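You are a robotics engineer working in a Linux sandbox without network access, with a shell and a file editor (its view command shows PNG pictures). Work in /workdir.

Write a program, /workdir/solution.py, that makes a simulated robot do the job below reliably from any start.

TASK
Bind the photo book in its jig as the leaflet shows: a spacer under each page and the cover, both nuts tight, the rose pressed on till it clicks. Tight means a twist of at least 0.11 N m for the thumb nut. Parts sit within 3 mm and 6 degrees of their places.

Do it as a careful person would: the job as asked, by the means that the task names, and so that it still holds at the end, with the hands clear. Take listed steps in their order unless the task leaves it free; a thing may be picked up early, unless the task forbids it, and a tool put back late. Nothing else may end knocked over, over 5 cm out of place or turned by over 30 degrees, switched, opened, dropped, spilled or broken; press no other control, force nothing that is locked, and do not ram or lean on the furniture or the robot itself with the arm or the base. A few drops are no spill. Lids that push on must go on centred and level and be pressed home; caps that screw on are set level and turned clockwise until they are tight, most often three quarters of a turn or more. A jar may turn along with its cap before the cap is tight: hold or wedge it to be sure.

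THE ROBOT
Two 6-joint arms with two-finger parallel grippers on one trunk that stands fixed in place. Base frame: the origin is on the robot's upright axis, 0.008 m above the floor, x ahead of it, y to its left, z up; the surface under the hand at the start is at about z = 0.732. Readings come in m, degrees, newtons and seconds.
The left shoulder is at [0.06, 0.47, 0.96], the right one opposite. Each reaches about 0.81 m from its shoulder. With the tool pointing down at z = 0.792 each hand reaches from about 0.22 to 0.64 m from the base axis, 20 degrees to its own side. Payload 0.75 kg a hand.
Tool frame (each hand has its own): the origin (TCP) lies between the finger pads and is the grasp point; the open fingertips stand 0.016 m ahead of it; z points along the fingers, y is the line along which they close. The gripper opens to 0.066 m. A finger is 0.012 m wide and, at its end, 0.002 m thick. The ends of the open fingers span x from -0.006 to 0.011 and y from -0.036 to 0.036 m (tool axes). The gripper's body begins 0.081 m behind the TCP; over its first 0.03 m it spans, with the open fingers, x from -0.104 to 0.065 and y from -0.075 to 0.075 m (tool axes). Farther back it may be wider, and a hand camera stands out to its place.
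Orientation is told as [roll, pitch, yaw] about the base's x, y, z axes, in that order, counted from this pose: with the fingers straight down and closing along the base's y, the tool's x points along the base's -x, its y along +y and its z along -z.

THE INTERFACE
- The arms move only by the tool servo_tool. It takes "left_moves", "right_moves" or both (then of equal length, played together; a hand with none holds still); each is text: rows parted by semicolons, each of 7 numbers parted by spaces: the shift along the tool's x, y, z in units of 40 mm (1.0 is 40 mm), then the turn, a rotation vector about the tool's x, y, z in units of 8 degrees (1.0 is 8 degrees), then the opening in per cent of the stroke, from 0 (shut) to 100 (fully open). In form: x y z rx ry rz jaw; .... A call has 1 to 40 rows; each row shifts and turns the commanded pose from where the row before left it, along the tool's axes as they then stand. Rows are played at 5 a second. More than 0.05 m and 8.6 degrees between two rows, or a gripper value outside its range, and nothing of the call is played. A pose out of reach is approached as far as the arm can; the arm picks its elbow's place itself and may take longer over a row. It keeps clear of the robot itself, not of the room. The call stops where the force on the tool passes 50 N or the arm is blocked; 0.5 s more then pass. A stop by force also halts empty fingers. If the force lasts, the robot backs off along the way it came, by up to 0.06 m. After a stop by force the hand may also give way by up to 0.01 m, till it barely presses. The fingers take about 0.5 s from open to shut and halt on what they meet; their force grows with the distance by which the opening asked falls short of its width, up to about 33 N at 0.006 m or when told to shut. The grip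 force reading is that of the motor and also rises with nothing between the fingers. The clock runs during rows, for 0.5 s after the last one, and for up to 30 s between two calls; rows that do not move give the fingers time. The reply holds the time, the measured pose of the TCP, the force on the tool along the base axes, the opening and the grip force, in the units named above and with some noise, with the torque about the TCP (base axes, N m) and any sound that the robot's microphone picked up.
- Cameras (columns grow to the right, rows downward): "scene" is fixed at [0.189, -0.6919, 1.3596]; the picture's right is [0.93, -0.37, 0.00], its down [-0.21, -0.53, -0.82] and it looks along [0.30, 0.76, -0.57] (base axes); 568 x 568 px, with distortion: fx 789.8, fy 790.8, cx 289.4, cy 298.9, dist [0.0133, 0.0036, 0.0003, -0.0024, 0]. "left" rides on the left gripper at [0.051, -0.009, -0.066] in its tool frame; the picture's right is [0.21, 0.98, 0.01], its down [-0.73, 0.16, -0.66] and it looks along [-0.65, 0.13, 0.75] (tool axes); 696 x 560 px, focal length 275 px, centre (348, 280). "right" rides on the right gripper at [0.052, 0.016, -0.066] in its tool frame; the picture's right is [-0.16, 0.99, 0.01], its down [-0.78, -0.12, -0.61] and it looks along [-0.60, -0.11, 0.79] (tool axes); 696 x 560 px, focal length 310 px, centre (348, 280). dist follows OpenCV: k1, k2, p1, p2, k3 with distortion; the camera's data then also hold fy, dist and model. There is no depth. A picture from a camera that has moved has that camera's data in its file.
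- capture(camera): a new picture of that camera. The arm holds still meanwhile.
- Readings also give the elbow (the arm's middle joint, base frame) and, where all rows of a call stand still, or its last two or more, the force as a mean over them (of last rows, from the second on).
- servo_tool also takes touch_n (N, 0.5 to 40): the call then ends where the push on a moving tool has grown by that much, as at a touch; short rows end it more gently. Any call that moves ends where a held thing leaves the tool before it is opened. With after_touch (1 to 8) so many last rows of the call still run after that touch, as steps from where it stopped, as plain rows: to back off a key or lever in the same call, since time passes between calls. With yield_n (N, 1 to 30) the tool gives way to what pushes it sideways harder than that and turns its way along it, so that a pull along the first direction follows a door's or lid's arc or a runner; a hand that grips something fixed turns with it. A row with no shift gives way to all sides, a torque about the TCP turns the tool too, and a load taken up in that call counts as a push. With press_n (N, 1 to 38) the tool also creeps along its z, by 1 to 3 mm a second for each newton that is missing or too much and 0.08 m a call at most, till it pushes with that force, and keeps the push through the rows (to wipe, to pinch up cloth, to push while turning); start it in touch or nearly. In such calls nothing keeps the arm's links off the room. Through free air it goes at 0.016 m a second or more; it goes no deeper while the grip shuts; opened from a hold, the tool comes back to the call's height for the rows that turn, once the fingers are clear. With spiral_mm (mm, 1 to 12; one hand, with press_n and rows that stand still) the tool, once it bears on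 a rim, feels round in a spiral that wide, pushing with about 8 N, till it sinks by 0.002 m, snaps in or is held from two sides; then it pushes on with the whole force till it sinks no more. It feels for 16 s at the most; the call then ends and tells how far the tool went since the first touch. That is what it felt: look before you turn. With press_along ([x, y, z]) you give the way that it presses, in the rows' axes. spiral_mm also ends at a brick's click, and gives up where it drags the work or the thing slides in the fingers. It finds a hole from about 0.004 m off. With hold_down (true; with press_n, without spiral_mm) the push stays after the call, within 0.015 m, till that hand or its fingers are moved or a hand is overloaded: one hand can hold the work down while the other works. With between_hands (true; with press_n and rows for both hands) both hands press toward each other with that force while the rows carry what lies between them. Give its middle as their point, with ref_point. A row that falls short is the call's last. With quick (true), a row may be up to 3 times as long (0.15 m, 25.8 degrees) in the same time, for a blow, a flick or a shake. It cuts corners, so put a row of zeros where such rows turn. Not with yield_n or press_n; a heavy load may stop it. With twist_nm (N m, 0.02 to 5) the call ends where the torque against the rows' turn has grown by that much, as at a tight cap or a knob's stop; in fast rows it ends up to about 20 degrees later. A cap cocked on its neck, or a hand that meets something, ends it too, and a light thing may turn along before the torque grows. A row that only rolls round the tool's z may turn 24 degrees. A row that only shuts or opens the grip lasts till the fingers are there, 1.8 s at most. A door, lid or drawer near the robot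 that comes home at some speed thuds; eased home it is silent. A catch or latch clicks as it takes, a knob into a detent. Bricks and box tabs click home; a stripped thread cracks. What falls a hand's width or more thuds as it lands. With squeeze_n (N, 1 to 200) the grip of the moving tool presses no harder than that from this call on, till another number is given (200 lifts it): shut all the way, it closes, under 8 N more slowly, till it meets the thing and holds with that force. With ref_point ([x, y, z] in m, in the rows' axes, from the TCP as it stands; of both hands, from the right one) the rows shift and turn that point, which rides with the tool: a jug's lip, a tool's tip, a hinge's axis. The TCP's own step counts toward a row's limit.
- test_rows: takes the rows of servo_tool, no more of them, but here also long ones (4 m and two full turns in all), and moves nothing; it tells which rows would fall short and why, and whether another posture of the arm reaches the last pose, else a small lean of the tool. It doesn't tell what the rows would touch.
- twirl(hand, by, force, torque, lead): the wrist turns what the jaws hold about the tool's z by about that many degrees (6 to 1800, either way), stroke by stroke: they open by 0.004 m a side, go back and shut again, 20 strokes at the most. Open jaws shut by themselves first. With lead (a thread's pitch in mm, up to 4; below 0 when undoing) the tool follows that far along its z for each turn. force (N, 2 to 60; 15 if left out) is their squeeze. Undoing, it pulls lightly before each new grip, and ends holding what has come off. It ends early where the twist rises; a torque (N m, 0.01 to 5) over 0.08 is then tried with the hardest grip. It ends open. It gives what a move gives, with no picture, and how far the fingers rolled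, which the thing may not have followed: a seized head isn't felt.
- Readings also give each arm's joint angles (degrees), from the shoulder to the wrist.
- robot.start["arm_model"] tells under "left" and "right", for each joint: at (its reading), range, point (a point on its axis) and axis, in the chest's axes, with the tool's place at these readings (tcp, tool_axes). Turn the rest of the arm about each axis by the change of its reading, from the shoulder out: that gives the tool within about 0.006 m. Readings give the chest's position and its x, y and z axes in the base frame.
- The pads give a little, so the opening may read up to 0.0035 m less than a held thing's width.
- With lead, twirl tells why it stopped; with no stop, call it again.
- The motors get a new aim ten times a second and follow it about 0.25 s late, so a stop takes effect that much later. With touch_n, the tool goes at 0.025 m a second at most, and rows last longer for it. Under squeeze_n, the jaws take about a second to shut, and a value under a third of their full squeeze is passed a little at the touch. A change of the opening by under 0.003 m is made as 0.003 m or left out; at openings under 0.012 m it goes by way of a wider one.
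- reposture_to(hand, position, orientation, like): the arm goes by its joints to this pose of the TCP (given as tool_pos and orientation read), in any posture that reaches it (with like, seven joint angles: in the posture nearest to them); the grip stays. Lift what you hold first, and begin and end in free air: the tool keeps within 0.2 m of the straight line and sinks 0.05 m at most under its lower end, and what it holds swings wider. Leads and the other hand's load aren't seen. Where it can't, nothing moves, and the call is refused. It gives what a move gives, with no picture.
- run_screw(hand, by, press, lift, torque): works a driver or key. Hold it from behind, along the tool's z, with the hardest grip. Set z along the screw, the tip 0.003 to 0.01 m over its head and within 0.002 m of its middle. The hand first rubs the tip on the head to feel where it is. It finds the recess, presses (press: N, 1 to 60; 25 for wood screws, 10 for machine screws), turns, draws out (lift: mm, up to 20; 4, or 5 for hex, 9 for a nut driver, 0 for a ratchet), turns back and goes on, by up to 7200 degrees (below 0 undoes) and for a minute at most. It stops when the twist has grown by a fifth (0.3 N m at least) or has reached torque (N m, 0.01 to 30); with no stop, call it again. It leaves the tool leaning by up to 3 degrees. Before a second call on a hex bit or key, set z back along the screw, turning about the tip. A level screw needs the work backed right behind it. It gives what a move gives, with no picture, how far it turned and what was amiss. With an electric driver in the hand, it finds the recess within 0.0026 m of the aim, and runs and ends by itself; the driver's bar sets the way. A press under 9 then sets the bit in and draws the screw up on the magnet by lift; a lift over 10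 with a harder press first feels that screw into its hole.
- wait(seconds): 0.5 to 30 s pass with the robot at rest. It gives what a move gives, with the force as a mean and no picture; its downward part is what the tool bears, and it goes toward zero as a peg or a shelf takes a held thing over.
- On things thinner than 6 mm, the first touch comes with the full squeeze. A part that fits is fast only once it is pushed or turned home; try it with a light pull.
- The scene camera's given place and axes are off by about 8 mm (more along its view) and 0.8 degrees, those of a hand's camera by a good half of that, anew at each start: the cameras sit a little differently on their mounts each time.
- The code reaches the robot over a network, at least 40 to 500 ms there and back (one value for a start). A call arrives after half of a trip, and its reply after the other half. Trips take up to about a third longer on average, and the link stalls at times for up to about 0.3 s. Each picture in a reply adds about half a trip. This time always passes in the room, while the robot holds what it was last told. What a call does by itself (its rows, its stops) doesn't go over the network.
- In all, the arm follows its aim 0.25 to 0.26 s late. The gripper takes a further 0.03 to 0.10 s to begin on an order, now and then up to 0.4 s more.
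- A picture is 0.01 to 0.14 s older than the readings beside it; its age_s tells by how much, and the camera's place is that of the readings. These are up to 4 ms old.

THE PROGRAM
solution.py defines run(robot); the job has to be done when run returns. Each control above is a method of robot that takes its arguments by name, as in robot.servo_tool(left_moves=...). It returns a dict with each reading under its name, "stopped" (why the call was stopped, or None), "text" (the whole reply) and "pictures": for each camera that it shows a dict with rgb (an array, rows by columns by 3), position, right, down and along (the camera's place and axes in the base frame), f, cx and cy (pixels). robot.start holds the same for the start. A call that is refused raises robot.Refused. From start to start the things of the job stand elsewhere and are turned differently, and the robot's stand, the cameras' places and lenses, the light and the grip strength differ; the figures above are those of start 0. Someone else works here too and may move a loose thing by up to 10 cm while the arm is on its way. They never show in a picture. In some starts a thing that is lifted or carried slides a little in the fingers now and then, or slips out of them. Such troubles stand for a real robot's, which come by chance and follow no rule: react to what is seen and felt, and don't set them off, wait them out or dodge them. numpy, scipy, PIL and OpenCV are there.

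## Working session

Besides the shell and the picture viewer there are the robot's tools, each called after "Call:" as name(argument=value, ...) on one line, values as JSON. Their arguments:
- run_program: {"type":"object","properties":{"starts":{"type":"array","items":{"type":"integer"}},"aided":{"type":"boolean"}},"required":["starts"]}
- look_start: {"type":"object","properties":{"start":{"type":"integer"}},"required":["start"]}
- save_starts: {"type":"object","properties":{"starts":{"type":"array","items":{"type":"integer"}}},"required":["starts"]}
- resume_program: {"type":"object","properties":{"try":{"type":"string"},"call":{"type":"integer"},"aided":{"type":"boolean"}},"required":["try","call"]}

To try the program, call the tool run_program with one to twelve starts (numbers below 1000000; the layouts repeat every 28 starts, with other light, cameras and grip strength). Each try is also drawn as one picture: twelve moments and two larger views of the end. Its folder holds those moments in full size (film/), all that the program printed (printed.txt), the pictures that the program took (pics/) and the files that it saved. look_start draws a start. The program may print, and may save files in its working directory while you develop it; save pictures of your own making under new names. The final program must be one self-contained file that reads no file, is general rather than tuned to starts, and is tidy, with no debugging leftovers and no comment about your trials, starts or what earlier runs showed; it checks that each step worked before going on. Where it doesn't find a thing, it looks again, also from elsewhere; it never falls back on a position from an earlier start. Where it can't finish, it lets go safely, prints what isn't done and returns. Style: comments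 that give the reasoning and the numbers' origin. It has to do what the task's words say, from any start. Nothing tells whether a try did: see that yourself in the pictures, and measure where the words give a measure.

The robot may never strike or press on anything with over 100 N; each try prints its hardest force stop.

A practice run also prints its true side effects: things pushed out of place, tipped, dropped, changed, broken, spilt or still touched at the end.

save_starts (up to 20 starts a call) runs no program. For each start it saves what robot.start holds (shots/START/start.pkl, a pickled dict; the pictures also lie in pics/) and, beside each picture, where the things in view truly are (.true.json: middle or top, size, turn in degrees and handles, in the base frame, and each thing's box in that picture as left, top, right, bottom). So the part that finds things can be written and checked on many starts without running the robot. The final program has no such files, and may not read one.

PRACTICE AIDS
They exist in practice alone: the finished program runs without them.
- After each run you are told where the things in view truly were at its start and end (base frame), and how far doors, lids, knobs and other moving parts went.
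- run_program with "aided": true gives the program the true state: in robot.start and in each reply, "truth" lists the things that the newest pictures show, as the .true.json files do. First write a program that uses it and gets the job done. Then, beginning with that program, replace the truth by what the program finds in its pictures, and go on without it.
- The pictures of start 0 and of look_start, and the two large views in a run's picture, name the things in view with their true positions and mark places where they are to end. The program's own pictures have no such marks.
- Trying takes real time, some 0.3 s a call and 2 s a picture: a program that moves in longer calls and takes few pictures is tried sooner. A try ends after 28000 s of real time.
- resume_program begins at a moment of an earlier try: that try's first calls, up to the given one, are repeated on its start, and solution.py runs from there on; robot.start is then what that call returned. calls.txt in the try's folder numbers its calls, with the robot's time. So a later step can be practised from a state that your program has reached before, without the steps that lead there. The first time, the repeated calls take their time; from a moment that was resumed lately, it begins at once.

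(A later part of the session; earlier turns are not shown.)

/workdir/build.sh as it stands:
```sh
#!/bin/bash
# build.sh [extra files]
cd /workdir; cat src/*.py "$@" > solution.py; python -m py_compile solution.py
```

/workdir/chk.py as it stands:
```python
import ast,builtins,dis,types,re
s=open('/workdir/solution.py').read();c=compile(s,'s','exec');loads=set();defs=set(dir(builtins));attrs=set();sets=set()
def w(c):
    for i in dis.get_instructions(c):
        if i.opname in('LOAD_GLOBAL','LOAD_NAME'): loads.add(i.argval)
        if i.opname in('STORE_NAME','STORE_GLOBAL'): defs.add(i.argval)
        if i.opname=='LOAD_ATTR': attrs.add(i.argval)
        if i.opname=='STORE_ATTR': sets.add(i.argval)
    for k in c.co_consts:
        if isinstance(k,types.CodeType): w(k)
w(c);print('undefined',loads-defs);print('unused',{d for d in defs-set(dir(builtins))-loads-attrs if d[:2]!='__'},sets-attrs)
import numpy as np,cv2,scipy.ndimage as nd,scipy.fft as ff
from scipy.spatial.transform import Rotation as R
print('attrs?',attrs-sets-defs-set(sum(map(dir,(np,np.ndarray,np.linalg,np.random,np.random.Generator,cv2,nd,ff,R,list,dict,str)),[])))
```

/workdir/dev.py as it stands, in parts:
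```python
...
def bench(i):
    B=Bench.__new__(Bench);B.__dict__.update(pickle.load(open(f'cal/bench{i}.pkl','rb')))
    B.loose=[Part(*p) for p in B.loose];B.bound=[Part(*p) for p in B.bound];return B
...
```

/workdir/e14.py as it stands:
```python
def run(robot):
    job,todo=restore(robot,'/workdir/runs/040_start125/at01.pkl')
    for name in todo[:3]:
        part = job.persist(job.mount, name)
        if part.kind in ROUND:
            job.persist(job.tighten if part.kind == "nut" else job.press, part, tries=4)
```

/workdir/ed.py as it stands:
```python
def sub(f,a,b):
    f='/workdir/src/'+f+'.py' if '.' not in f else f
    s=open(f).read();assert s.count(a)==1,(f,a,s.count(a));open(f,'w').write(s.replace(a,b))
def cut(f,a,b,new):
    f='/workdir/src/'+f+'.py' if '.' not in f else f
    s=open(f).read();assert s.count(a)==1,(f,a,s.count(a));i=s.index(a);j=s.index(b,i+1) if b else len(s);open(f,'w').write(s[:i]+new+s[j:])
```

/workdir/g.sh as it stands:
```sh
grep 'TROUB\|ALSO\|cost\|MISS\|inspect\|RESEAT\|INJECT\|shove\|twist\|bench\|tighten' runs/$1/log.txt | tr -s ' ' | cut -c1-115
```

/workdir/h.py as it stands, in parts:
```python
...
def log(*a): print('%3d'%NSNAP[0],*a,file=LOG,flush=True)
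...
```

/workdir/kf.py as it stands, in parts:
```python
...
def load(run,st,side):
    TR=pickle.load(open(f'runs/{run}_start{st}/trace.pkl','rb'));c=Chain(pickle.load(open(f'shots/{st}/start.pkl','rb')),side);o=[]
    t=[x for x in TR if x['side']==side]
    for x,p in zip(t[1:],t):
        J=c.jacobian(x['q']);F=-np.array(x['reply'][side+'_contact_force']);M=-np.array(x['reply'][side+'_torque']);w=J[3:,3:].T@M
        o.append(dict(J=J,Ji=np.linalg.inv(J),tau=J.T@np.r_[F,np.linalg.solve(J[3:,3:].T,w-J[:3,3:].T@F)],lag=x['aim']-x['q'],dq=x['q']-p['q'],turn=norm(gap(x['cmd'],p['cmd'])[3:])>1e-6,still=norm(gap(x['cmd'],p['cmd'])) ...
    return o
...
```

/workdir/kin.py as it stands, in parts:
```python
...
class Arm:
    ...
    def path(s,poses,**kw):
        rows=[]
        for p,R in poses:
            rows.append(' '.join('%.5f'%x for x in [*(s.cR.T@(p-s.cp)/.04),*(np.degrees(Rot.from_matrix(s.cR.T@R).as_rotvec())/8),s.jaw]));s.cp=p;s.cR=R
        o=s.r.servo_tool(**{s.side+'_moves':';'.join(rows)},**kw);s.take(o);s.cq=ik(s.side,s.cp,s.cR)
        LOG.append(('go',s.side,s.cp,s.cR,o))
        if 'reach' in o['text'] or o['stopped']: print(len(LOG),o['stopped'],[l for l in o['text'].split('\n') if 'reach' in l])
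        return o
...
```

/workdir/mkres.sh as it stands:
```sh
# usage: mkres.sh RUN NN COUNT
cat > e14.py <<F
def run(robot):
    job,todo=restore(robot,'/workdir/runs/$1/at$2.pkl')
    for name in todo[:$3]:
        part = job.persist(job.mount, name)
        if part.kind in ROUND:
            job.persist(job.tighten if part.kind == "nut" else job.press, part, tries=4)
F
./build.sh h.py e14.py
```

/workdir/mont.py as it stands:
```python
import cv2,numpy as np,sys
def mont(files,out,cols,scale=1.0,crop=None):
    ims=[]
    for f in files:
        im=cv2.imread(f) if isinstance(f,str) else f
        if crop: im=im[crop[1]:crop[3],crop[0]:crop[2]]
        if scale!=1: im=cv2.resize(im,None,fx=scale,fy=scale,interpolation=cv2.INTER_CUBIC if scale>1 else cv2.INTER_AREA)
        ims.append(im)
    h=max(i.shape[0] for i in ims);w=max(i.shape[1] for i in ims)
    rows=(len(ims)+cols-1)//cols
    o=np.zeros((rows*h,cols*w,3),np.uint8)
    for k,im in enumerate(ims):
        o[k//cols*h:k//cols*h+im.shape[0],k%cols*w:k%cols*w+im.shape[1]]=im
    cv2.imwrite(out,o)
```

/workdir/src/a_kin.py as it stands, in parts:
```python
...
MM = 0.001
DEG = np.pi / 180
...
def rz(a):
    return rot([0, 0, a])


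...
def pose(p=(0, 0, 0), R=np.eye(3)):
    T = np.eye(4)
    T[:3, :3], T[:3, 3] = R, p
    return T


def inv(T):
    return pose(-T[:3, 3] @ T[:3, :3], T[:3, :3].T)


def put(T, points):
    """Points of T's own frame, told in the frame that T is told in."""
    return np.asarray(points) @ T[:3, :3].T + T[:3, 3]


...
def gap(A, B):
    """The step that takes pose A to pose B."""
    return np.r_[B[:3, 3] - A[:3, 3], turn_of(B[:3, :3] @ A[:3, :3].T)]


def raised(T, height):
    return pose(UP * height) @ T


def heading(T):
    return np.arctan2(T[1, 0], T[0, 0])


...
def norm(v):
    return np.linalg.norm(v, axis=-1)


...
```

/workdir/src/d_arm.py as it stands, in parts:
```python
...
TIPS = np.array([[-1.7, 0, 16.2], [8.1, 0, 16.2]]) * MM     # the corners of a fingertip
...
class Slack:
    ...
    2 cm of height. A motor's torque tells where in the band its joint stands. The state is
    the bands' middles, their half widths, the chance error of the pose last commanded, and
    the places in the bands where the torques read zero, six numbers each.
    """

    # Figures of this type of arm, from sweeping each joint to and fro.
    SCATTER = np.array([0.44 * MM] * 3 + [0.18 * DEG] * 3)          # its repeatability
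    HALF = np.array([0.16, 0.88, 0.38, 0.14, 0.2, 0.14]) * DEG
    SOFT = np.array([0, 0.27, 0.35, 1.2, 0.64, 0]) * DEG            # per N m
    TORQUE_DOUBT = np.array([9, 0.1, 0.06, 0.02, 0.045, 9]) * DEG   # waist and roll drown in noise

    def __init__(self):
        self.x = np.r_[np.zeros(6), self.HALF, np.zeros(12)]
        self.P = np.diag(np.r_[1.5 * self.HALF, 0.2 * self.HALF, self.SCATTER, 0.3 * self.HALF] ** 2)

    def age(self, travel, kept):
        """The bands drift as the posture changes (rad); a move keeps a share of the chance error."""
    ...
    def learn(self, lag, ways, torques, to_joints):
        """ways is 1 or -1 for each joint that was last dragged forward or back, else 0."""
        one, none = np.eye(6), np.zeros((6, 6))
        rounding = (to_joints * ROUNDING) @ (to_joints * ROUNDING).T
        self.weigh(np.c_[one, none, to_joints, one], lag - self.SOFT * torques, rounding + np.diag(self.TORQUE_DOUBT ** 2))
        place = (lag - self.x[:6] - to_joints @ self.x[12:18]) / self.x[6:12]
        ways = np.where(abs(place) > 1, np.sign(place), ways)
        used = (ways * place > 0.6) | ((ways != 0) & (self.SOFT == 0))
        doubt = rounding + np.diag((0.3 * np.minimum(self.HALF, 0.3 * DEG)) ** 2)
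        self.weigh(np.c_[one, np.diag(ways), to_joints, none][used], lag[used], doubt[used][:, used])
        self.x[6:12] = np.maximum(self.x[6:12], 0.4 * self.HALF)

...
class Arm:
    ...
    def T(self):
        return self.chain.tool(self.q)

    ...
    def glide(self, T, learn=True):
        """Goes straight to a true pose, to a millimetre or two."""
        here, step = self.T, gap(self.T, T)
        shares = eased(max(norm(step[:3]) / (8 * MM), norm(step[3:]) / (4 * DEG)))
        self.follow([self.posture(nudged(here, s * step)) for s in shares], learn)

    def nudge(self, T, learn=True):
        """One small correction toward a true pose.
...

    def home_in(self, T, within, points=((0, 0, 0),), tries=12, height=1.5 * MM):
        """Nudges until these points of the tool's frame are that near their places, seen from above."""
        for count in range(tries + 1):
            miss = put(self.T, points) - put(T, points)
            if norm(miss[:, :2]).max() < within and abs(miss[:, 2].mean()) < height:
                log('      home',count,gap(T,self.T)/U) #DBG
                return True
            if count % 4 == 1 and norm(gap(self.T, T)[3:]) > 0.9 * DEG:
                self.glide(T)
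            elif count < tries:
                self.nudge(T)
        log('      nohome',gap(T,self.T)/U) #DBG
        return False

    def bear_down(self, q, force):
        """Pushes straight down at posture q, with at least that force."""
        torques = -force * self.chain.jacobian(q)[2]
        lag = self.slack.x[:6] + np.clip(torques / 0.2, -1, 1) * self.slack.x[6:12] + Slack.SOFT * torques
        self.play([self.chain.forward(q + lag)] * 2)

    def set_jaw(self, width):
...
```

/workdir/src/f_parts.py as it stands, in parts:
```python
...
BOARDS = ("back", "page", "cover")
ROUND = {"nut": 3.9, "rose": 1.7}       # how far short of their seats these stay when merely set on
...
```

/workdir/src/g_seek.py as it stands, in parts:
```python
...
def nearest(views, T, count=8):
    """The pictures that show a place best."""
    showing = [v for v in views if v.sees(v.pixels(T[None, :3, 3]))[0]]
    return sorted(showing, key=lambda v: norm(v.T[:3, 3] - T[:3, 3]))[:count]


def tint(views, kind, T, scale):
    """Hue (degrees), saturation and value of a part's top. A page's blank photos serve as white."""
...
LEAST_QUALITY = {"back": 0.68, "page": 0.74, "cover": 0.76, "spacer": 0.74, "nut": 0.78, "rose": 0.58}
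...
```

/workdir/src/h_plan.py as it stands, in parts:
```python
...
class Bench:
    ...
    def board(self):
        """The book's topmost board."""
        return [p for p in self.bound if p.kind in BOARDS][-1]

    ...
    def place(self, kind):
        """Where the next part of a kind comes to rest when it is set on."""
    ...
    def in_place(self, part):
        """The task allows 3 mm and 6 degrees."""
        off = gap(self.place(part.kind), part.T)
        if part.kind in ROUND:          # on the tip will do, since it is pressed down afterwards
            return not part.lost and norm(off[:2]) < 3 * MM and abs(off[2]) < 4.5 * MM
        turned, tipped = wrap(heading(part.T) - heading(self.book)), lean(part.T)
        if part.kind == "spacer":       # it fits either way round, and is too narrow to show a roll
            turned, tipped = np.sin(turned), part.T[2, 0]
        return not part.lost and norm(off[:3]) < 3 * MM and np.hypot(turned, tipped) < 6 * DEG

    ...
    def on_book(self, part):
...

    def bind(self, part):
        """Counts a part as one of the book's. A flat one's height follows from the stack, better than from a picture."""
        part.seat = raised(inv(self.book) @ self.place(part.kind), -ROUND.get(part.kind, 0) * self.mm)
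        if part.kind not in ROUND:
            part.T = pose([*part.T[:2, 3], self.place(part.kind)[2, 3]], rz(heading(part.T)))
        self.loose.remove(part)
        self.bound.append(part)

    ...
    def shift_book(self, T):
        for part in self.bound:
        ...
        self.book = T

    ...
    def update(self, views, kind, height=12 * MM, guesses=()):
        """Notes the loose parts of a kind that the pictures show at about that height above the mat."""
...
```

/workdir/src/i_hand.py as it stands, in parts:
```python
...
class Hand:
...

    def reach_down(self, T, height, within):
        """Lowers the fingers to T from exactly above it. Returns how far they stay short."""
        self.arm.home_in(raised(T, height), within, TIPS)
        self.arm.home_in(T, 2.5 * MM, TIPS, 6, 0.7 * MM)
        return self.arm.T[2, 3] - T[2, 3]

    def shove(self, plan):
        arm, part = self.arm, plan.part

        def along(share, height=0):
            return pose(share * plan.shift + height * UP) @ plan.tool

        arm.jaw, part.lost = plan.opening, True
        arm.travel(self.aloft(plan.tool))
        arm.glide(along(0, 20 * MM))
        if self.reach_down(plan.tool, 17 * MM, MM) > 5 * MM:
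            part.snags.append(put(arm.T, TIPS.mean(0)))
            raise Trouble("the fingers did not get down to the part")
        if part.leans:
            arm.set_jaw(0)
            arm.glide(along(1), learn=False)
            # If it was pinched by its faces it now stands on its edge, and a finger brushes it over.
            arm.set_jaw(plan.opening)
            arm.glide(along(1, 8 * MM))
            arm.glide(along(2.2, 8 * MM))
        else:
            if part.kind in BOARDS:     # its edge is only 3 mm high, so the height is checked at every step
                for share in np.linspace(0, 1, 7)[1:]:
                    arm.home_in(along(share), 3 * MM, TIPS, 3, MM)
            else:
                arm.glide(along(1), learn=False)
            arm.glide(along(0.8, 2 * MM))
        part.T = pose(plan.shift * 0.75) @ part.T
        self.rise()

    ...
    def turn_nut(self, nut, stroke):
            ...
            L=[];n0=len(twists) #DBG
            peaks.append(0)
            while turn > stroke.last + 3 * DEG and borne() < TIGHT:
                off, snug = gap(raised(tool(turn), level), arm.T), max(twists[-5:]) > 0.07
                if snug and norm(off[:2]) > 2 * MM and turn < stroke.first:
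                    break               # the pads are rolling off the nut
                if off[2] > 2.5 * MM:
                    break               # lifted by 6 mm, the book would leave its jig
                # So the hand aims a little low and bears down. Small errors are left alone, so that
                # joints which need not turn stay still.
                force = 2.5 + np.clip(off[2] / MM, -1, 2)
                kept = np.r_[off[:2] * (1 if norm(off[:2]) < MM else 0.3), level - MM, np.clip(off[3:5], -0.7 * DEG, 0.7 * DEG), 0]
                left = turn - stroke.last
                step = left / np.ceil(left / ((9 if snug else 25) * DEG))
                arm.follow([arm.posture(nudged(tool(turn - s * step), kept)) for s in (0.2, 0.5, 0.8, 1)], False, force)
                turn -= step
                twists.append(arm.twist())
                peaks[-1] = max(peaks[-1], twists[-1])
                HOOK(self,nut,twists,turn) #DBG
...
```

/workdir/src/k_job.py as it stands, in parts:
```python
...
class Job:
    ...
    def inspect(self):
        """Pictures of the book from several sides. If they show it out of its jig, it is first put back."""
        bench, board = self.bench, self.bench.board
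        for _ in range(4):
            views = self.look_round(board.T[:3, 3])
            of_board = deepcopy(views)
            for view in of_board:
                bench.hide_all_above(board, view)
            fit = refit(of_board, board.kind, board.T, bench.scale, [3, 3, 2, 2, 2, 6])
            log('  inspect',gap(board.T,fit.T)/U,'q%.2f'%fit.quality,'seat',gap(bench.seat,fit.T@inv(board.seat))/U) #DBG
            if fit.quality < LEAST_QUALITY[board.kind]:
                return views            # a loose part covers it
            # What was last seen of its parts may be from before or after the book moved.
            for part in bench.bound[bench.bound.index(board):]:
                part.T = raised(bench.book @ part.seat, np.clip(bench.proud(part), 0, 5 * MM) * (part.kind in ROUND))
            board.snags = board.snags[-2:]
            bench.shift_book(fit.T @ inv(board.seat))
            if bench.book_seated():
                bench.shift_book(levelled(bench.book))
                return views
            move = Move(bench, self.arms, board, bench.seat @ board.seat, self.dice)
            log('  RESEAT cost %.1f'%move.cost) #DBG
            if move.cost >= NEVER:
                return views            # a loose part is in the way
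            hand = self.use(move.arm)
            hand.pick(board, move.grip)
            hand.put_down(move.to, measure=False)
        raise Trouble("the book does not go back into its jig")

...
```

```bash
cd /workdir && cat dev.py | head -30; cat > /tmp/t.py <<'E'
import sys,os;sys.path.insert(0,'/workdir');os.chdir('/workdir')
from dev import *
import pickle
for r in ['046_start150','046_start156','046_start163','046_start158','046_start160']:
    ch,vs=pickle.load(open(f'runs/{r}/views.pkl','rb'))
    def mk(c,d): o=c.__new__(c);o.__dict__.update(d);return o
    ch=[mk(Chain,c) for c in ch];vs=[mk(View,dict(v,chain=ch[v['chain']],free=np.ones(v['rgb'].shape[:2],np.uint8))) for v in vs]
    b=pickle.load(open(f'runs/{r}/at00.pkl','rb'))[0]
    print(r,'back',tint(nearest(vs,b['book']),'page',b['book'],b['scale']).round(2),[(p['name'],tint(nearest(vs,p['T']),'page',p['T'],b['scale']).round(2).tolist()) for p in b['loose'] if p['kind']=='page'].__repr__()[:0])
    for p in b['loose']:
        if p['kind']=='page': print('    ',p['name'],tint(nearest(vs,p['T']),'page',p['T'],b['scale']).round(2),end='')
    print()
E
python /tmp/t.py
```

```text
import glob,pickle,time,sys,os,json
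for _f in sorted(glob.glob('/workdir/src/*.py')): exec(compile(open(_f).read(),_f,'exec'))
from mont import mont
np.set_printoptions(suppress=True,linewidth=200,precision=2)
def show(e): return f'dq {e[:6]/DEG} m {e[6:9]/MM} {e[9:12]/DEG} sag {e[12:15]/DEG} sh {e[15:]/MM}'
def load5():
    st=pickle.load(open('shots/0/start.pkl','rb'));ch={s:Chain(st,s) for s in('right','left')}
    A=pickle.load(open('runs/005_start0/log.pkl','rb'))
    return ch,[View(ch[l[1]],l[3]['pictures'][l[1]],l[2][l[1]+'_opening']) for l in A if l[0]=='cap'],[l[1] for l in A if l[0]=='other']
def flat(v,T,lo,hi,res=.125*MM,z=0,grid=10,gamma=1):
    g=level_grid(np.array(lo)*MM,np.array(hi)*MM,res,z*MM).transpose(1,0,2)
    o=np.ascontiguousarray((255*(sample(v.rgb,v.pixels(put(T,g)),cv2.INTER_CUBIC)[...,::-1]/255)**gamma).astype(np.uint8))
    if grid:
        for x in range(-200,200,grid):
            for y in range(-200,200,grid):
                p=(int(round((x-lo[0])*MM/res)),int(round((y-lo[1])*MM/res)));cv2.drawMarker(o,p,(255,0,0) if x*y else (0,0,255),0,7)
    return o
def plot(series,out,w=1100,h=170):
    ims=[]
    for name,Y,rng in series:
        im=np.full((h,w,3),255,np.uint8);Y=np.array(Y).reshape(len(Y),-1)
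        cv2.line(im,(0,h//2),(w,h//2),(200,200,200));cv2.line(im,(0,0),(w,0),(0,0,0))
        for k in range(Y.shape[1]):
            p=np.c_[np.linspace(5,w-5,len(Y)),h/2-Y[:,k]/rng*h/2].astype(np.int32);col=[(0,0,255),(0,160,0),(255,0,0),(0,0,0),(200,0,200),(0,180,180)][k]
            cv2.polylines(im,[p],False,col,1,cv2.LINE_AA)
            for x in p: cv2.circle(im,tuple(int(i) for i in x),2,col,-1)
        cv2.putText(im,f'{name} +-{rng}',(5,15),0,.5,(0,0,0));ims.append(im)
    cv2.imwrite(out,np.vstack(ims))
def loadviews(path):
    cs,vs=pickle.load(open(path,'rb'));ch=[]
046_start150 back [16.51  0.3   0.5 ] 
     blue [61.96  0.1   0.72]     green [123.24   0.53   0.64]     yellow [37.7   0.66  0.97]     pink [334.99   0.49   0.97]
046_start156 back [20.54  0.3   0.62] 
     yellow [42.65  0.44  0.94]     pink [343.44   0.35   0.91]     blue [216.4    0.49   0.78]     green [145.56   0.51   0.53]
046_start163 back [23.92  0.22  0.73] 
     pink [340.34   0.38   0.93]     blue [213.8    0.54   0.89]     yellow [41.81  0.57  0.96]     green [80.87  0.21  0.83]
046_start158 back [9.94 0.36 0.65] 
     green [143.85   0.46   0.64]     yellow [42.48  0.73  0.98]     pink [338.87   0.52   0.98]     blue [211.02   0.7    0.81]
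046_start160 back [18.5   0.38  0.54] 
     yellow [42.74  0.47  0.97]     pink [357.57   0.24   1.  ]     blue [207.62   0.56   0.76]     green [134.06   0.43   0.73]
```

```bash
cd /workdir && cat > /tmp/t.py <<'E'
import glob,pickle,numpy as np
np.set_printoptions(suppress=True,linewidth=200,precision=2)
H=np.array([0.16, 0.88, 0.38, 0.14, 0.2, 0.14])*np.pi/180;X=[]
for f in glob.glob('/workdir/runs/0[34][6890]_start*/at0[0-3].pkl'):
    try: A=pickle.load(open(f,'rb'))[1]
    except Exception as e: continue
    X+=[a[2]['x'][6:12]/H for a in A]
print(len(X));print(np.percentile(X,[1,10,50,90,97,99.5],axis=0))
E
python /tmp/t.py
cat > /tmp/e.py <<'E'
import sys;sys.path.insert(0,'/workdir')
from ed import *
sub('d_arm','''    SOFT = np.array([0, 0.27''','''    WIDEST = HALF * [2, 1.15, 1.3, 1.3, 1.3, 2]                     # more than that is contact, not friction
    SOFT = np.array([0, 0.27''')
sub('d_arm','np.maximum(self.x[6:12], 0.4 * self.HALF)','np.clip(self.x[6:12], 0.4 * self.HALF, self.WIDEST)')
cut('d_arm','    def home_in(','    def bear_down(','''    def home_in(self, T, within, points=((0, 0, 0),), tries=12, height=1.5 * MM):
        """Nudges until these points of the tool's frame are that near their places, seen from above."""
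        before, held = deepcopy(self.slack), 0
        for count in range(tries + 1):
            miss, level = put(self.T, points) - put(T, points), self.T[2, 3]
            if norm(miss[:, :2]).max() < within and abs(miss[:, 2].mean()) < height:
                log('      home',count,gap(T,self.T)/U) #DBG
                return
            if count == tries or held == 3:
                break
            if count % 4 == 1 and norm(gap(self.T, T)[3:]) > 0.9 * DEG:
                self.glide(T)
            else:
                self.nudge(T)
            held = held + 1 if self.T[2, 3] > max(level - 0.3 * MM, T[2, 3] + 2 * MM) else 0
        log('      nohome',held,gap(T,self.T)/U) #DBG
        if miss[:, 2].mean() > height:  # something holds the hand up, which must not be learnt as friction
            self.slack = before

''')
cut('i_hand','    def reach_down(','    def shove(','''    def reach_down(self, T, height, within):
        """Lowers the fingers to T from exactly above it. Returns how far they stay short.

        The steps are short, so that fingers which land on something only touch it.
        """
        arm = self.arm
        arm.home_in(raised(T, height), within, TIPS)
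        for above in np.linspace(height, 0, 2 + int(height / (9 * MM)))[1:-1]:
            arm.home_in(raised(T, above), 1.5 * MM, TIPS, 4, 2.5 * MM)
            if arm.T[2, 3] - T[2, 3] > above + 3 * MM:
                break
        else:
            arm.home_in(T, 2.5 * MM, TIPS, 6, 0.7 * MM)
        return arm.T[2, 3] - T[2, 3]

''')
sub('i_hand','''                # So the hand aims a little low and bears down. Small errors are left alone, so that
                # joints which need not turn stay still.
                force = 2.5 + np.clip(off[2] / MM, -1, 2)''','''                # So the hand aims a little low and bears down, a stretched arm the most since it bobs
                # the most. Small errors are left alone, so that joints which need not turn stay still.
                force = 2.3 / np.sin(min(arm.q[2], 75 * DEG)) ** 2 + np.clip(off[2] / MM, -1, 2)''')
sub('h_plan','''        """The task allows 3 mm and 6 degrees."""
''','''        """On both posts a part is within the task's 3 mm and 6 degrees, though a stretched arm may measure more.

        One that has missed a post lies higher, or is off by at least 10 mm or 8 degrees.
        """
''')
sub('h_plan','''        return not part.lost and norm(off[:3]) < 3 * MM and np.hypot(turned, tipped) < 6 * DEG''',
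'''        return not part.lost and norm(off[:2]) < 6 * MM and abs(off[2]) < 3 * MM and np.hypot(turned, tipped) < 6 * DEG''')
sub('h_plan','''        part.seat = raised(inv(self.book) @ self.place(part.kind), -ROUND.get(part.kind, 0) * self.mm)
''','''        part.seat = raised(inv(self.book) @ self.place(part.kind), -ROUND.get(part.kind, 0) * self.mm)
        if part.kind in BOARDS:         # it hides the book, and is the latest sign of where that lies
            self.shift_book(pose([*part.T[:2, 3], self.book[2, 3]], rz(heading(part.T))))
''')
sub('k_job','''            if fit.quality < LEAST_QUALITY[board.kind]:
                return views            # a loose part covers it
''','''            double = any(p.kind == "page" and bench.on_book(p) for p in bench.loose) and fit.T[2, 3] > board.T[2, 3] + 4 * MM
            if fit.quality < LEAST_QUALITY[board.kind] or double:
                return views            # a loose part covers it, or the page on top has been taken for it
''')
E
python /tmp/e.py && grep -n "home_in" src/*.py | cut -c1-140 && ./build.sh h.py && python chk.py; grep SAVED runs/046_start153/log.txt runs/046_start163/log.txt | tail -22 | cut -c1-80 | grep "at0[89]\|at1"
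```

```text
244
[[1.   0.71 0.83 0.79 0.82 0.93]
 [1.06 0.8  0.93 0.89 0.89 1.07]
 [1.23 0.91 1.09 0.97 1.02 1.16]
 [1.47 0.99 1.21 1.13 1.14 1.41]
 [1.61 1.02 1.26 1.21 1.19 1.51]
 [2.02 1.04 1.31 1.29 1.24 2.27]]
src/d_arm.py:229:    def home_in(self, T, within, points=((0, 0, 0),), tries=12, height=1.5 * MM):
src/i_hand.py:80:        arm.home_in(raised(T, height), within, TIPS)
src/i_hand.py:82:            arm.home_in(raised(T, above), 1.5 * MM, TIPS, 4, 2.5 * MM)
src/i_hand.py:86:            arm.home_in(T, 2.5 * MM, TIPS, 6, 0.7 * MM)
src/i_hand.py:111:                    arm.home_in(along(share), 3 * MM, TIPS, 3, MM)
src/i_hand.py:179:        arm.home_in(above, (0.7 if part in self.bench.bound else 3) * MM, put(self.hold, self.holes()))
src/i_hand.py:264:            arm.home_in(pose(round_about(attempt // 2)) @ tool(2 * MM), 0.5 * MM, put(self.hold, holes), height=1.2 * MM)
src/i_hand.py:322:            arm.home_in(tool(turn), 0.8 * MM, middle, 7)
src/i_hand.py:369:        arm.home_in(raised(rose.T @ touch, 1.5 * MM), 0.8 * MM, TIPS)
undefined set()
unused {'truth', 'extra', 'run', 'restore'} {'angle'}
attrs? {'detect', 'toarray', 'servo_tool', 'path', 'equations', 'pt', 'exists', 'register', 'trainIdx', 'malloc_trim', 'knnMatch', 'CDLL', 'start', 'flock', 'capture', '__dict__', 'Refused', 'csr_matrix', 'LOCK_EX', 'queryIdx', 'compute'}
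runs/046_start153/log.txt: 97 SAVED at08 call 418 t 702.6
runs/046_start153/log.txt:144 SAVED at09 call 597 t 996.6
runs/046_start153/log.txt:154 SAVED at10 call 637 t 1063.8
runs/046_start153/log.txt:211 SAVED at11 call 996 t 1776.8
runs/046_start163/log.txt: 86 SAVED at08 call 376 t 699.7
runs/046_start163/log.txt: 94 SAVED at09 call 419 t 773.9
runs/046_start163/log.txt:104 SAVED at10 call 455 t 824.1
```

```bash
cd /workdir && sed -i 's/WIDEST = HALF \* \[2, 1.15, 1.3, 1.3, 1.3, 2\] /WIDEST = HALF * [2, 1.1, 1.35, 1.3, 1.3, 2] /' src/d_arm.py && ./mkres.sh 046_start163 10 3
```

```text
(no output)
```

Call:
resume_program(try="046_start163", call=455)

```text
start 163: the program ran to its end; ended at 1844 s after 563 calls; force stops 0; side effects: none; picture: runs/047_start163/film.png
truly, at the start (base frame, m): spacer strip middle [0.414, -0.035, 0.742], turned -5.0 degrees; book page middle [0.496, 0.073, 0.745], turned 72.0 degrees; spacer strip middle [0.41, -0.083, 0.742], turned -5.0 degrees; book page middle [0.576, 0.069, 0.745], turned -107.0 degrees; spacer strip middle [0.4, -0.141, 0.742], turned 11.0 degrees; book page middle [0.4, -0.334, 0.744], turned 92.0 degrees; spacer strip middle [0.387, -0.194, 0.742], turned -14.0 degrees; book page middle [0.481, -0.365, 0.744], turned 83.0 degrees; spacer strip middle [0.398, -0.225, 0.742], turned -5.0 degrees; book cover middle [0.403, 0.091, 0.745], turned -89.0 degrees; thumb nut middle [0.545, -0.228, 0.737], turned 139.0 degrees; thumb nut middle [0.666, -0.242, 0.737], turned 137.0 degrees; rose button middle [0.613, -0.299, 0.739], turned -61.0 degrees; board rest middle [0.44, -0.346, 0.735], turned -111.0 degrees; board rest middle [0.423, -0.129, 0.735], turned -12.0 degrees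; board rest middle [0.492, 0.073, 0.736], turned -94.0 degrees
truly, at the end (base frame, m): spacer strip middle [0.578, -0.148, 0.743], turned 85.0 degrees; book page middle [0.558, -0.147, 0.741], turned -95.0 degrees; spacer strip middle [0.579, -0.148, 0.763], turned 86.0 degrees; book page middle [0.558, -0.147, 0.748], turned -95.0 degrees; spacer strip middle [0.578, -0.149, 0.749], turned -95.0 degrees; book page middle [0.559, -0.147, 0.755], turned -95.0 degrees; spacer strip middle [0.578, -0.149, 0.756], turned 85.0 degrees; book page middle [0.559, -0.147, 0.762], turned -95.0 degrees; spacer strip middle [0.578, -0.148, 0.736], turned 85.0 degrees; book cover middle [0.559, -0.147, 0.769], turned -95.0 degrees; thumb nut middle [0.576, -0.185, 0.774], turned 109.0 degrees; thumb nut middle [0.582, -0.113, 0.774], turned 72.0 degrees; rose button middle [0.552, -0.146, 0.777], turned 106.0 degrees; book back board middle [0.559, -0.147, 0.754], turned -95.0 degrees; board rest middle [0.422, -0.135, 0.735], turned -12.0 degrees; board rest middle [0.44, -0.346, 0.735], turned -111.0 degrees
truly, parts that move: pink mailer left inner wall turns from 90 (shut) to 0 (open) degrees: -0 at the start, -0 to -0 on the way, -0 at the end; pink mailer left front ear turns from 90 (shut) to 0 (open) degrees: -0 at the start, -0 to -0 on the way, -0 at the end; pink mailer left wall top turns from 90 (shut) to 0 (open) degrees: -0 at the start, -0 to -0 on the way, -0 at the end
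```

```bash
cd /workdir; ./g.sh 047_start163; cat runs/047_start163/printed.txt; grep stroke runs/047_start163/log.txt | sed 's/.*hi \[//' | awk '{printf "%s ", $3}'; echo; grep stroke runs/047_start163/log.txt | tr -s ' ' | awk 'NR%9==0' | cut -c1-150; ./mkres.sh 046_start153 08 5
```

```text
 0 nut right cost 0.2 [ 540.67 -230.03 741.75] tilt 5 u -0 t 824.1
 12 inspect [-0.03 -0.14 -0.18 -0.07 0.11 -0.06] q0.97 seat [-0.45 0.08 -0.29 -0.07 0.11 -0.32]
 12 tighten right tilt 0 span 338 t 875.8
 33 twist 0.131 proud -0.06
 33 nut right cost 3.6 [ 661.51 -244.33 741.75] tilt 20 u -5 t 1192.4
 45 inspect [-0.38 0.15 -0.13 0.29 0.48 -0.29] q0.95 seat [-0.1 0.31 -0.14 0.29 0.48 0.06]
 45 tighten right tilt 20 span 105 t 1273.2
 70 twist 0.142 proud -0.11
 70 rose right cost 0.1 [ 607.64 -301.54 745.75] tilt 0 u 2 t 1765.6
-0.1 -0.3 -0.3 -1. -0.2 -0.5 -0.6 -1.4 -1.5 -0.1 -0.4 -0.3 -0.1 0. -0.4 -0.6 -2.9 0.1 -0.3 -0.2 0.1 -2.1 -0. -0. -3. -0.6 -0. -0.9 -0.2 -1.5 
 48 stroke [ 2 0 6 0 -2] lv1.2 lo [-1.2 -0.9 -2.1 -0.3 0.5] hi [-0.3 0.5 -1.5 0.4 0.6] op16.7 proud 4.4
 57 stroke [ 8 2 4 1 1 2 -10 -7] lv0.0 lo [-1.2 -0.3 -0.4 0.1 -1.1] hi [ 0.4 0.1 0.1 0.9 -0.2] op16.7 proud 2.4
 66 stroke [ 0 5 2 -1 -2] lv0.8 lo [-2. -0.6 -0.9 0.2 -0.7] hi [-0.4 0.3 -0. 0.9 -0.3] op16.7 proud 0.4
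```

Call:
resume_program(try="046_start153", call=418)

```text
start 153: the program ran to its end; ended at 1668 s after 531 calls; force stops 0; side effects: none; picture: runs/048_start153/film.png
truly, at the start (base frame, m): spacer strip middle [0.264, 0.041, 0.752], turned -9.0 degrees; spacer strip middle [0.265, -0.011, 0.752], turned 9.0 degrees; book page middle [0.3, 0.174, 0.752], turned 84.0 degrees; spacer strip middle [0.262, -0.057, 0.752], turned -16.0 degrees; book page middle [0.297, -0.274, 0.753], turned 115.0 degrees; spacer strip middle [0.252, -0.093, 0.75], turned 0.0 degrees; book page middle [0.384, -0.248, 0.753], turned 95.0 degrees; spacer strip middle [0.253, -0.144, 0.747], turned -1.0 degrees; book cover middle [0.389, 0.158, 0.753], turned 67.0 degrees; thumb nut middle [0.513, 0.004, 0.745], turned -11.0 degrees; thumb nut middle [0.524, -0.131, 0.745], turned 80.0 degrees; rose button middle [0.348, -0.111, 0.747], turned -11.0 degrees; board rest middle [0.283, -0.027, 0.744], turned 1.0 degrees; book back board middle [0.413, -0.047, 0.762], turned -87.0 degrees; board rest middle [0.303, 0.173, 0.744], turned -103.0 degrees; rose pot middle [0.34, 0.318, 0.754], turned -83.0 degrees
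truly, at the end (base frame, m): book page middle [0.412, -0.047, 0.749], turned -87.0 degrees; book page middle [0.413, -0.047, 0.756], turned -87.0 degrees; book page middle [0.413, -0.047, 0.762], turned -87.0 degrees; book page middle [0.413, -0.047, 0.769], turned -87.0 degrees; book cover middle [0.413, -0.047, 0.776], turned -87.0 degrees; thumb nut middle [0.431, -0.011, 0.781], turned -115.0 degrees; thumb nut middle [0.434, -0.081, 0.781], turned -168.0 degrees; rose button middle [0.406, -0.047, 0.783], turned -92.0 degrees; book back board middle [0.413, -0.047, 0.762], turned -87.0 degrees; board rest middle [0.286, -0.024, 0.744], turned 2.0 degrees; board rest middle [0.343, -0.26, 0.744], turned -80.0 degrees; board rest middle [0.301, 0.173, 0.744], turned -102.0 degrees; chimney middle [0.334, 0.391, 0.754], turned -59.0 degrees; shop counter middle [0.257, 0.377, 0.756], turned -64.0 degrees; shop base middle [0.317, 0.519, 0.746], turned -94.0 degrees; rose pot middle [0.401, 0.381, 0.754], turned -139.0 degrees
truly, parts that move: pink mailer left inner wall turns from 90 (shut) to 0 (open) degrees: -0 at the start, -0 to -0 on the way, -0 at the end; pink mailer left front ear turns from 90 (shut) to 0 (open) degrees: -0 at the start, -0 to -0 on the way, -0 at the end; pink mailer left outer wall turns from 90 (shut) to 0 (open) degrees: -0 at the start, -0 to -0 on the way, -0 at the end; pink mailer left wall top turns from 90 (shut) to 0 (open) degrees: -0 at the start, -0 to -0 on the way, -0 at the end
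```

```bash
cd /workdir; ./g.sh 048_start153; cat runs/048_start153/printed.txt; grep nohome runs/04[78]*/log.txt | tr -s ' '| cut -c1-120; ./mkres.sh 046_start156 07 6
```

```text
 4 shove spacer right cost 26.7 True [ 254.25 -142.49 746.76] [ -0.12 -14. -0. ] tilt 0
 8 spacer right cost 0.0 [ 253.09 -161.99 742.38] tilt 20 u -14 t 759.3
 16 cover left cost 0.0 [387.69 161.8 751.68] tilt 20 u -14 t 521.0
 26 nut right cost 0.0 [ 525.89 -124.96 750.95] tilt 0 u -2 t 811.7
 38 inspect [-0.02 0.23 -0.48 -0.18 0.34 -0.02] q0.97 seat [-0.73 0.38 -0.81 -0.18 0.34 -0.17]
 38 tighten right tilt 0 span 338 t 962.1
 53 twist 0.115 proud 0.93
 53 nut left cost 3.6 [513.26 9.26 750.95] tilt 20 u -2 t 872.4
 65 inspect [ 0.08 0.05 -0.09 -0.14 0.72 0. ] q0.97 seat [-0.53 0.78 -0.6 -0.14 0.72 0.02]
 65 tighten right tilt 5 span 155 t 1294.9
 80 twist 0.135 proud 0.68
 80 rose right cost 0.0 [ 349.85 -107.61 754.83] tilt 0 u 3 t 1610.7
runs/047_start163/log.txt: 50 nohome 0 [-0.77 -0.52 -1.23 -0.24 0.32 -0.3 ]
runs/047_start163/log.txt: 72 nohome 0 [ 0.14 -0.4 -0.82 0.52 0.37 -0.08]
runs/048_start153/log.txt: 4 nohome 3 [ 0.3 1.75 2.35 -0.01 -0.02 0.89]
runs/048_start153/log.txt: 11 nohome 0 [ 0.11 0.02 0.77 0.25 -0.44 0.14]
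runs/048_start153/log.txt: 72 nohome 3 [ 0.38 0.72 2.25 -0.05 0.28 -0.14]
runs/048_start153/log.txt: 73 nohome 0 [ 0.04 0.41 1.74 0.11 -0.23 -0.09]
runs/048_start153/log.txt: 75 nohome 0 [-0.01 -0.01 1.5 -0.32 0.44 -0.02]
runs/048_start153/log.txt: 76 nohome 0 [ 0.75 -0.51 1.52 -0.08 -0.01 0.24]
runs/048_start153/log.txt: 77 nohome 3 [ 0.29 1.02 2.86 0.4 -0.12 0.2 ]
runs/048_start153/log.txt: 82 nohome 0 [-0.42 -0.1 -1.48 0.39 -0.26 -0.09]
```

Call:
resume_program(try="046_start156", call=615)

```text
start 156: the program ran to its end; ended at 2228 s after 902 calls; force stops 1, the hardest at 50 N; side effects: none; picture: runs/049_start156/film.png
truly, at the start (base frame, m): spacer strip middle [0.372, 0.101, 0.751], turned -1.0 degrees; book page middle [0.476, -0.188, 0.752], turned -56.0 degrees; spacer strip middle [0.374, 0.019, 0.751], turned -15.0 degrees; book page middle [0.366, 0.217, 0.753], turned 78.0 degrees; spacer strip middle [0.363, -0.016, 0.751], turned 5.0 degrees; book page middle [0.396, -0.23, 0.752], turned -36.0 degrees; spacer strip middle [0.39, -0.046, 0.751], turned 18.0 degrees; book page middle [0.551, 0.212, 0.753], turned 87.0 degrees; spacer strip middle [0.376, -0.114, 0.741], turned -1.0 degrees; book cover middle [0.452, 0.215, 0.754], turned 90.0 degrees; thumb nut middle [0.618, 0.038, 0.745], turned 130.0 degrees; thumb nut middle [0.594, -0.004, 0.745], turned 51.0 degrees; rose button middle [0.48, -0.072, 0.747], turned 87.0 degrees; rose pot middle [0.465, 0.375, 0.754], turned -58.0 degrees; dress form middle [0.355, 0.348, 0.755], turned -126.0 degrees; board rest middle [0.457, 0.218, 0.744], turned -91.0 degrees
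truly, at the end (base frame, m): book page middle [0.529, 0.014, 0.749], turned -84.0 degrees; spacer strip middle [0.549, 0.017, 0.751], turned -84.0 degrees; book page middle [0.529, 0.015, 0.756], turned -84.0 degrees; spacer strip middle [0.549, 0.016, 0.764], turned -85.0 degrees; book page middle [0.53, 0.015, 0.763], turned -84.0 degrees; spacer strip middle [0.549, 0.016, 0.757], turned -84.0 degrees; book page middle [0.53, 0.015, 0.77], turned -85.0 degrees; spacer strip middle [0.549, 0.017, 0.771], turned -85.0 degrees; book cover middle [0.53, 0.015, 0.777], turned -85.0 degrees; thumb nut middle [0.546, 0.052, 0.782], turned 65.0 degrees; thumb nut middle [0.553, -0.019, 0.782], turned 44.0 degrees; rose button middle [0.522, 0.015, 0.784], turned 120.0 degrees; book back board middle [0.53, 0.015, 0.762], turned -85.0 degrees; board rest middle [0.374, 0.018, 0.744], turned -2.0 degrees; board rest middle [0.453, 0.219, 0.744], turned -92.0 degrees; board rest middle [0.436, -0.206, 0.744], turned -63.0 degrees
truly, parts that move: pink mailer left inner wall turns from 90 (shut) to 0 (open) degrees: -0 at the start, -0 to -0 on the way, -0 at the end; pink mailer left front ear turns from 90 (shut) to 0 (open) degrees: -0 at the start, -0 to -0 on the way, -0 at the end; pink mailer front wall turns from 90 (shut) to 0 (open) degrees: 0 at the start, 0 to 0 on the way, 0 at the end; pink mailer left outer wall turns from 90 (shut) to 0 (open) degrees: -0 at the start, -0 to -0 on the way, -0 at the end; pink mailer left wall top turns from 90 (shut) to 0 (open) degrees: -0 at the start, -0 to -0 on the way, -0 at the end
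Looking again, since the left arm stopped short: stopped in row 2 (left hand): the force on the tool passed its limit at 50 N (the readings are from after the stop); the commanded pose is now the measured one.
```

```bash
cd /workdir; ./g.sh 049_start156; grep -B22 "TROUBLE" runs/049_start156/log.txt | tr -s ' '| cut -c1-130 | head -40; sed -n '/65 tighten/,/80 twist/p' runs/048_start153/log.txt | tr -s ' ' | grep "stroke\|see " | tail -12 | cut -c1-150
```

```text
 0 green left cost 0.9 [542.25 220. 751.63] tilt 20 u -15 t 931.5
 10 spacer right cost 14.0 [ 370.93 -109.13 744.4 ] tilt 30 u 47 t 859.8
 18 cover left cost 0.1 [442.61 221.55 751.25] tilt 20 u -24 t 1003.7
 28 nut left cost 8.0 [538.76 130.36 752.33] tilt 30 u 2 t 1110.8
 42 inspect [-0.6 0.03 -0.06 -0.97 -0.02 0.2 ] q0.94 seat [-1.22 0.63 -0.58 -0.97 -0.02 -0.07]
 42 tighten right tilt 30 span 73 t 1063.3
 97 twist 0.141 proud 0.75
 97 nut left cost 16.1 [610.69 46.48 752.33] tilt 30 u -5 t 1212.4
100 TROUBLE mount the left arm stopped short: stopped in row 2 (left hand): the force on the tool passed its limit 
100 nut left cost 26.2 [608.9 37.47 752.33] tilt 40 u -4 t 1613.7
104 inspect [ 0.43 0.11 -0.61 -1.43 0.86 0.44] q0.92 seat [-0.05 0.41 -0.58 -1.44 0.84 -0.69]
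115 inspect [ 0.04 0.48 -1.54 -1.04 0.43 0.43] q0.96 seat [ 0.02 1.03 -0.61 -1.04 0.42 -0.56]
115 tighten left tilt 20 span 95 t 1680.1
151 twist 0.072 proud -0.50
151 rose right cost 5.6 [474.16 -65.03 756.28] tilt 25 u -6 t 1597.3
155 inspect [ 1.68 9.46 -0.84 -0.89 0.03 0.82] q0.87 seat [ 0.59 0.33 -0.87 -0.89 0.03 -0.36]
 90 posts [0.28 0.63 0.12] q0.61 0.69
 91 home 6 [ 0.06 0.44 -0.61 -0.12 -0.06 0.06]
 91 stroke [ 0 -4 -6] lv-0.6 lo [ 0.8 -0.7 1. 0.3 -0.6] hi [ 1.8 0.5 1.2 0.6 -0.4] op17.3 proud -0.1
 91 see nut [ 0.64 0.43 -0.04 -0.3 0.01 -0. ] z46.81 q0.90
 92 book [ 1.05 0.53 0.03 -0.06 -0. -0.5 ] q0.86
 92 posts [ 0.17 -0.15 -0.15] q0.57 0.96
 93 home 2 [-0.11 0.73 -0.08 0.1 0.09 0.09]
 93 stroke [-2 7 12] lv-0.1 lo [-0. -0.9 -0.2 0.2 -0.7] hi [ 0.6 0.1 -0.1 0.5 -0.2] op16.6 proud -0.2
 93 see nut [ 0.05 0.15 -0.16 -0.34 0.05 0. ] z46.62 q0.89
 94 book [ 0.4 0.53 -0.03 -0.05 0.01 -0.47] q0.85
 94 posts [ 0.29 0.03 -0.19] q0.62 0.96
 95 home 1 [ 0.32 0.54 -0.1 0.29 -0.02 0.01]
 95 stroke [19 10 10 9 3 9 26 25] lv-0.1 lo [-0.1 -0.2 -0.5 -1. -1.2] hi [ 1.3 0.7 0.5 0.1 -0.2] op16.3 proud -0.3
 95 see nut [-0.71 -0.61 -0.04 0.09 -1.27 0. ] z46.61 q0.95
 96 book [-0.15 0.22 -1.1 -0.24 -0.08 -0.25] q0.87
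 96 posts [-0.95 -0.47 0.27] q0.66 0.96
 97 twist 0.141 proud 0.75
 97 nut left cost 16.1 [610.69 46.48 752.33] tilt 30 u -5 t 1212.4
 97 book [-0.35 -0.92 0.3 -0.04 0. -0.68] q0.96
 97 posts [-0.21 -0.11 0.1 ] q0.92 0.94
 98 see nut [-1.6 -7.41 -0.89 3.96 -2.08 -2.83] z8.24 q0.93
 99 see nut [-0.19 -1.6 0.7 -0.25 0.07 -0. ] z9.85 q0.96
100 TROUBLE mount the left arm stopped short: stopped in row 2 (left hand): the force on the tool passed its limit at 50 N (the re
 76 see nut [-0.23 -0.22 -0.21 0.07 0.18 0. ] z48.26 q0.96
 77 stroke [ 0 7 -1 -6 1 -2 -5] lv2.9 lo [ 0.4 -0.1 -0.7 0.6 -0.4] hi [ 0.8 0.8 -0.2 0.9 0.2] op17.2 proud 1.2
 77 see nut [ 0.3 0.05 -0.15 0.11 0.23 -0. ] z48.09 q0.95
 78 stroke [-1 0 -3 1 -5 -3 1] lv1.0 lo [-0.3 -0.2 -0.7 0.1 -0. ] hi [ 0.1 0.1 -0.2 0.8 0.6] op16.2 proud 0.8
 78 see nut [ 0.11 0.1 -0.62 0.08 0.26 0. ] z47.14 q0.94
 79 stroke [ 0 -1 4 1 10 16 20 22] lv0.6 lo [-0.9 -0.4 -1. 0.5 -0.3] hi [-0.3 0.2 -0.1 0.9 -0.2] op16.2 proud 0.6
 79 see nut [-0.18 0.09 -0.07 -0.19 -0.49 -0. ] z47.56 q0.98
 80 see rose [-0.03 0.1 -0. 0. 0. 0. ] z13.61 q0.93
 81 see rose [ 0.37 -0.09 0.04 0. 0. 0. ] z13.66 q0.93
 85 see rose [-0.09 0.56 -0.07 0. 0. 0. ] z53.83 q0.94
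 86 see rose [-0.02 0.1 -0.01 0. 0. 0. ] z54.04 q0.94
 87 see rose [ 0.47 0.28 -0.04 0. 0. 0. ] z53.99 q0.93
```

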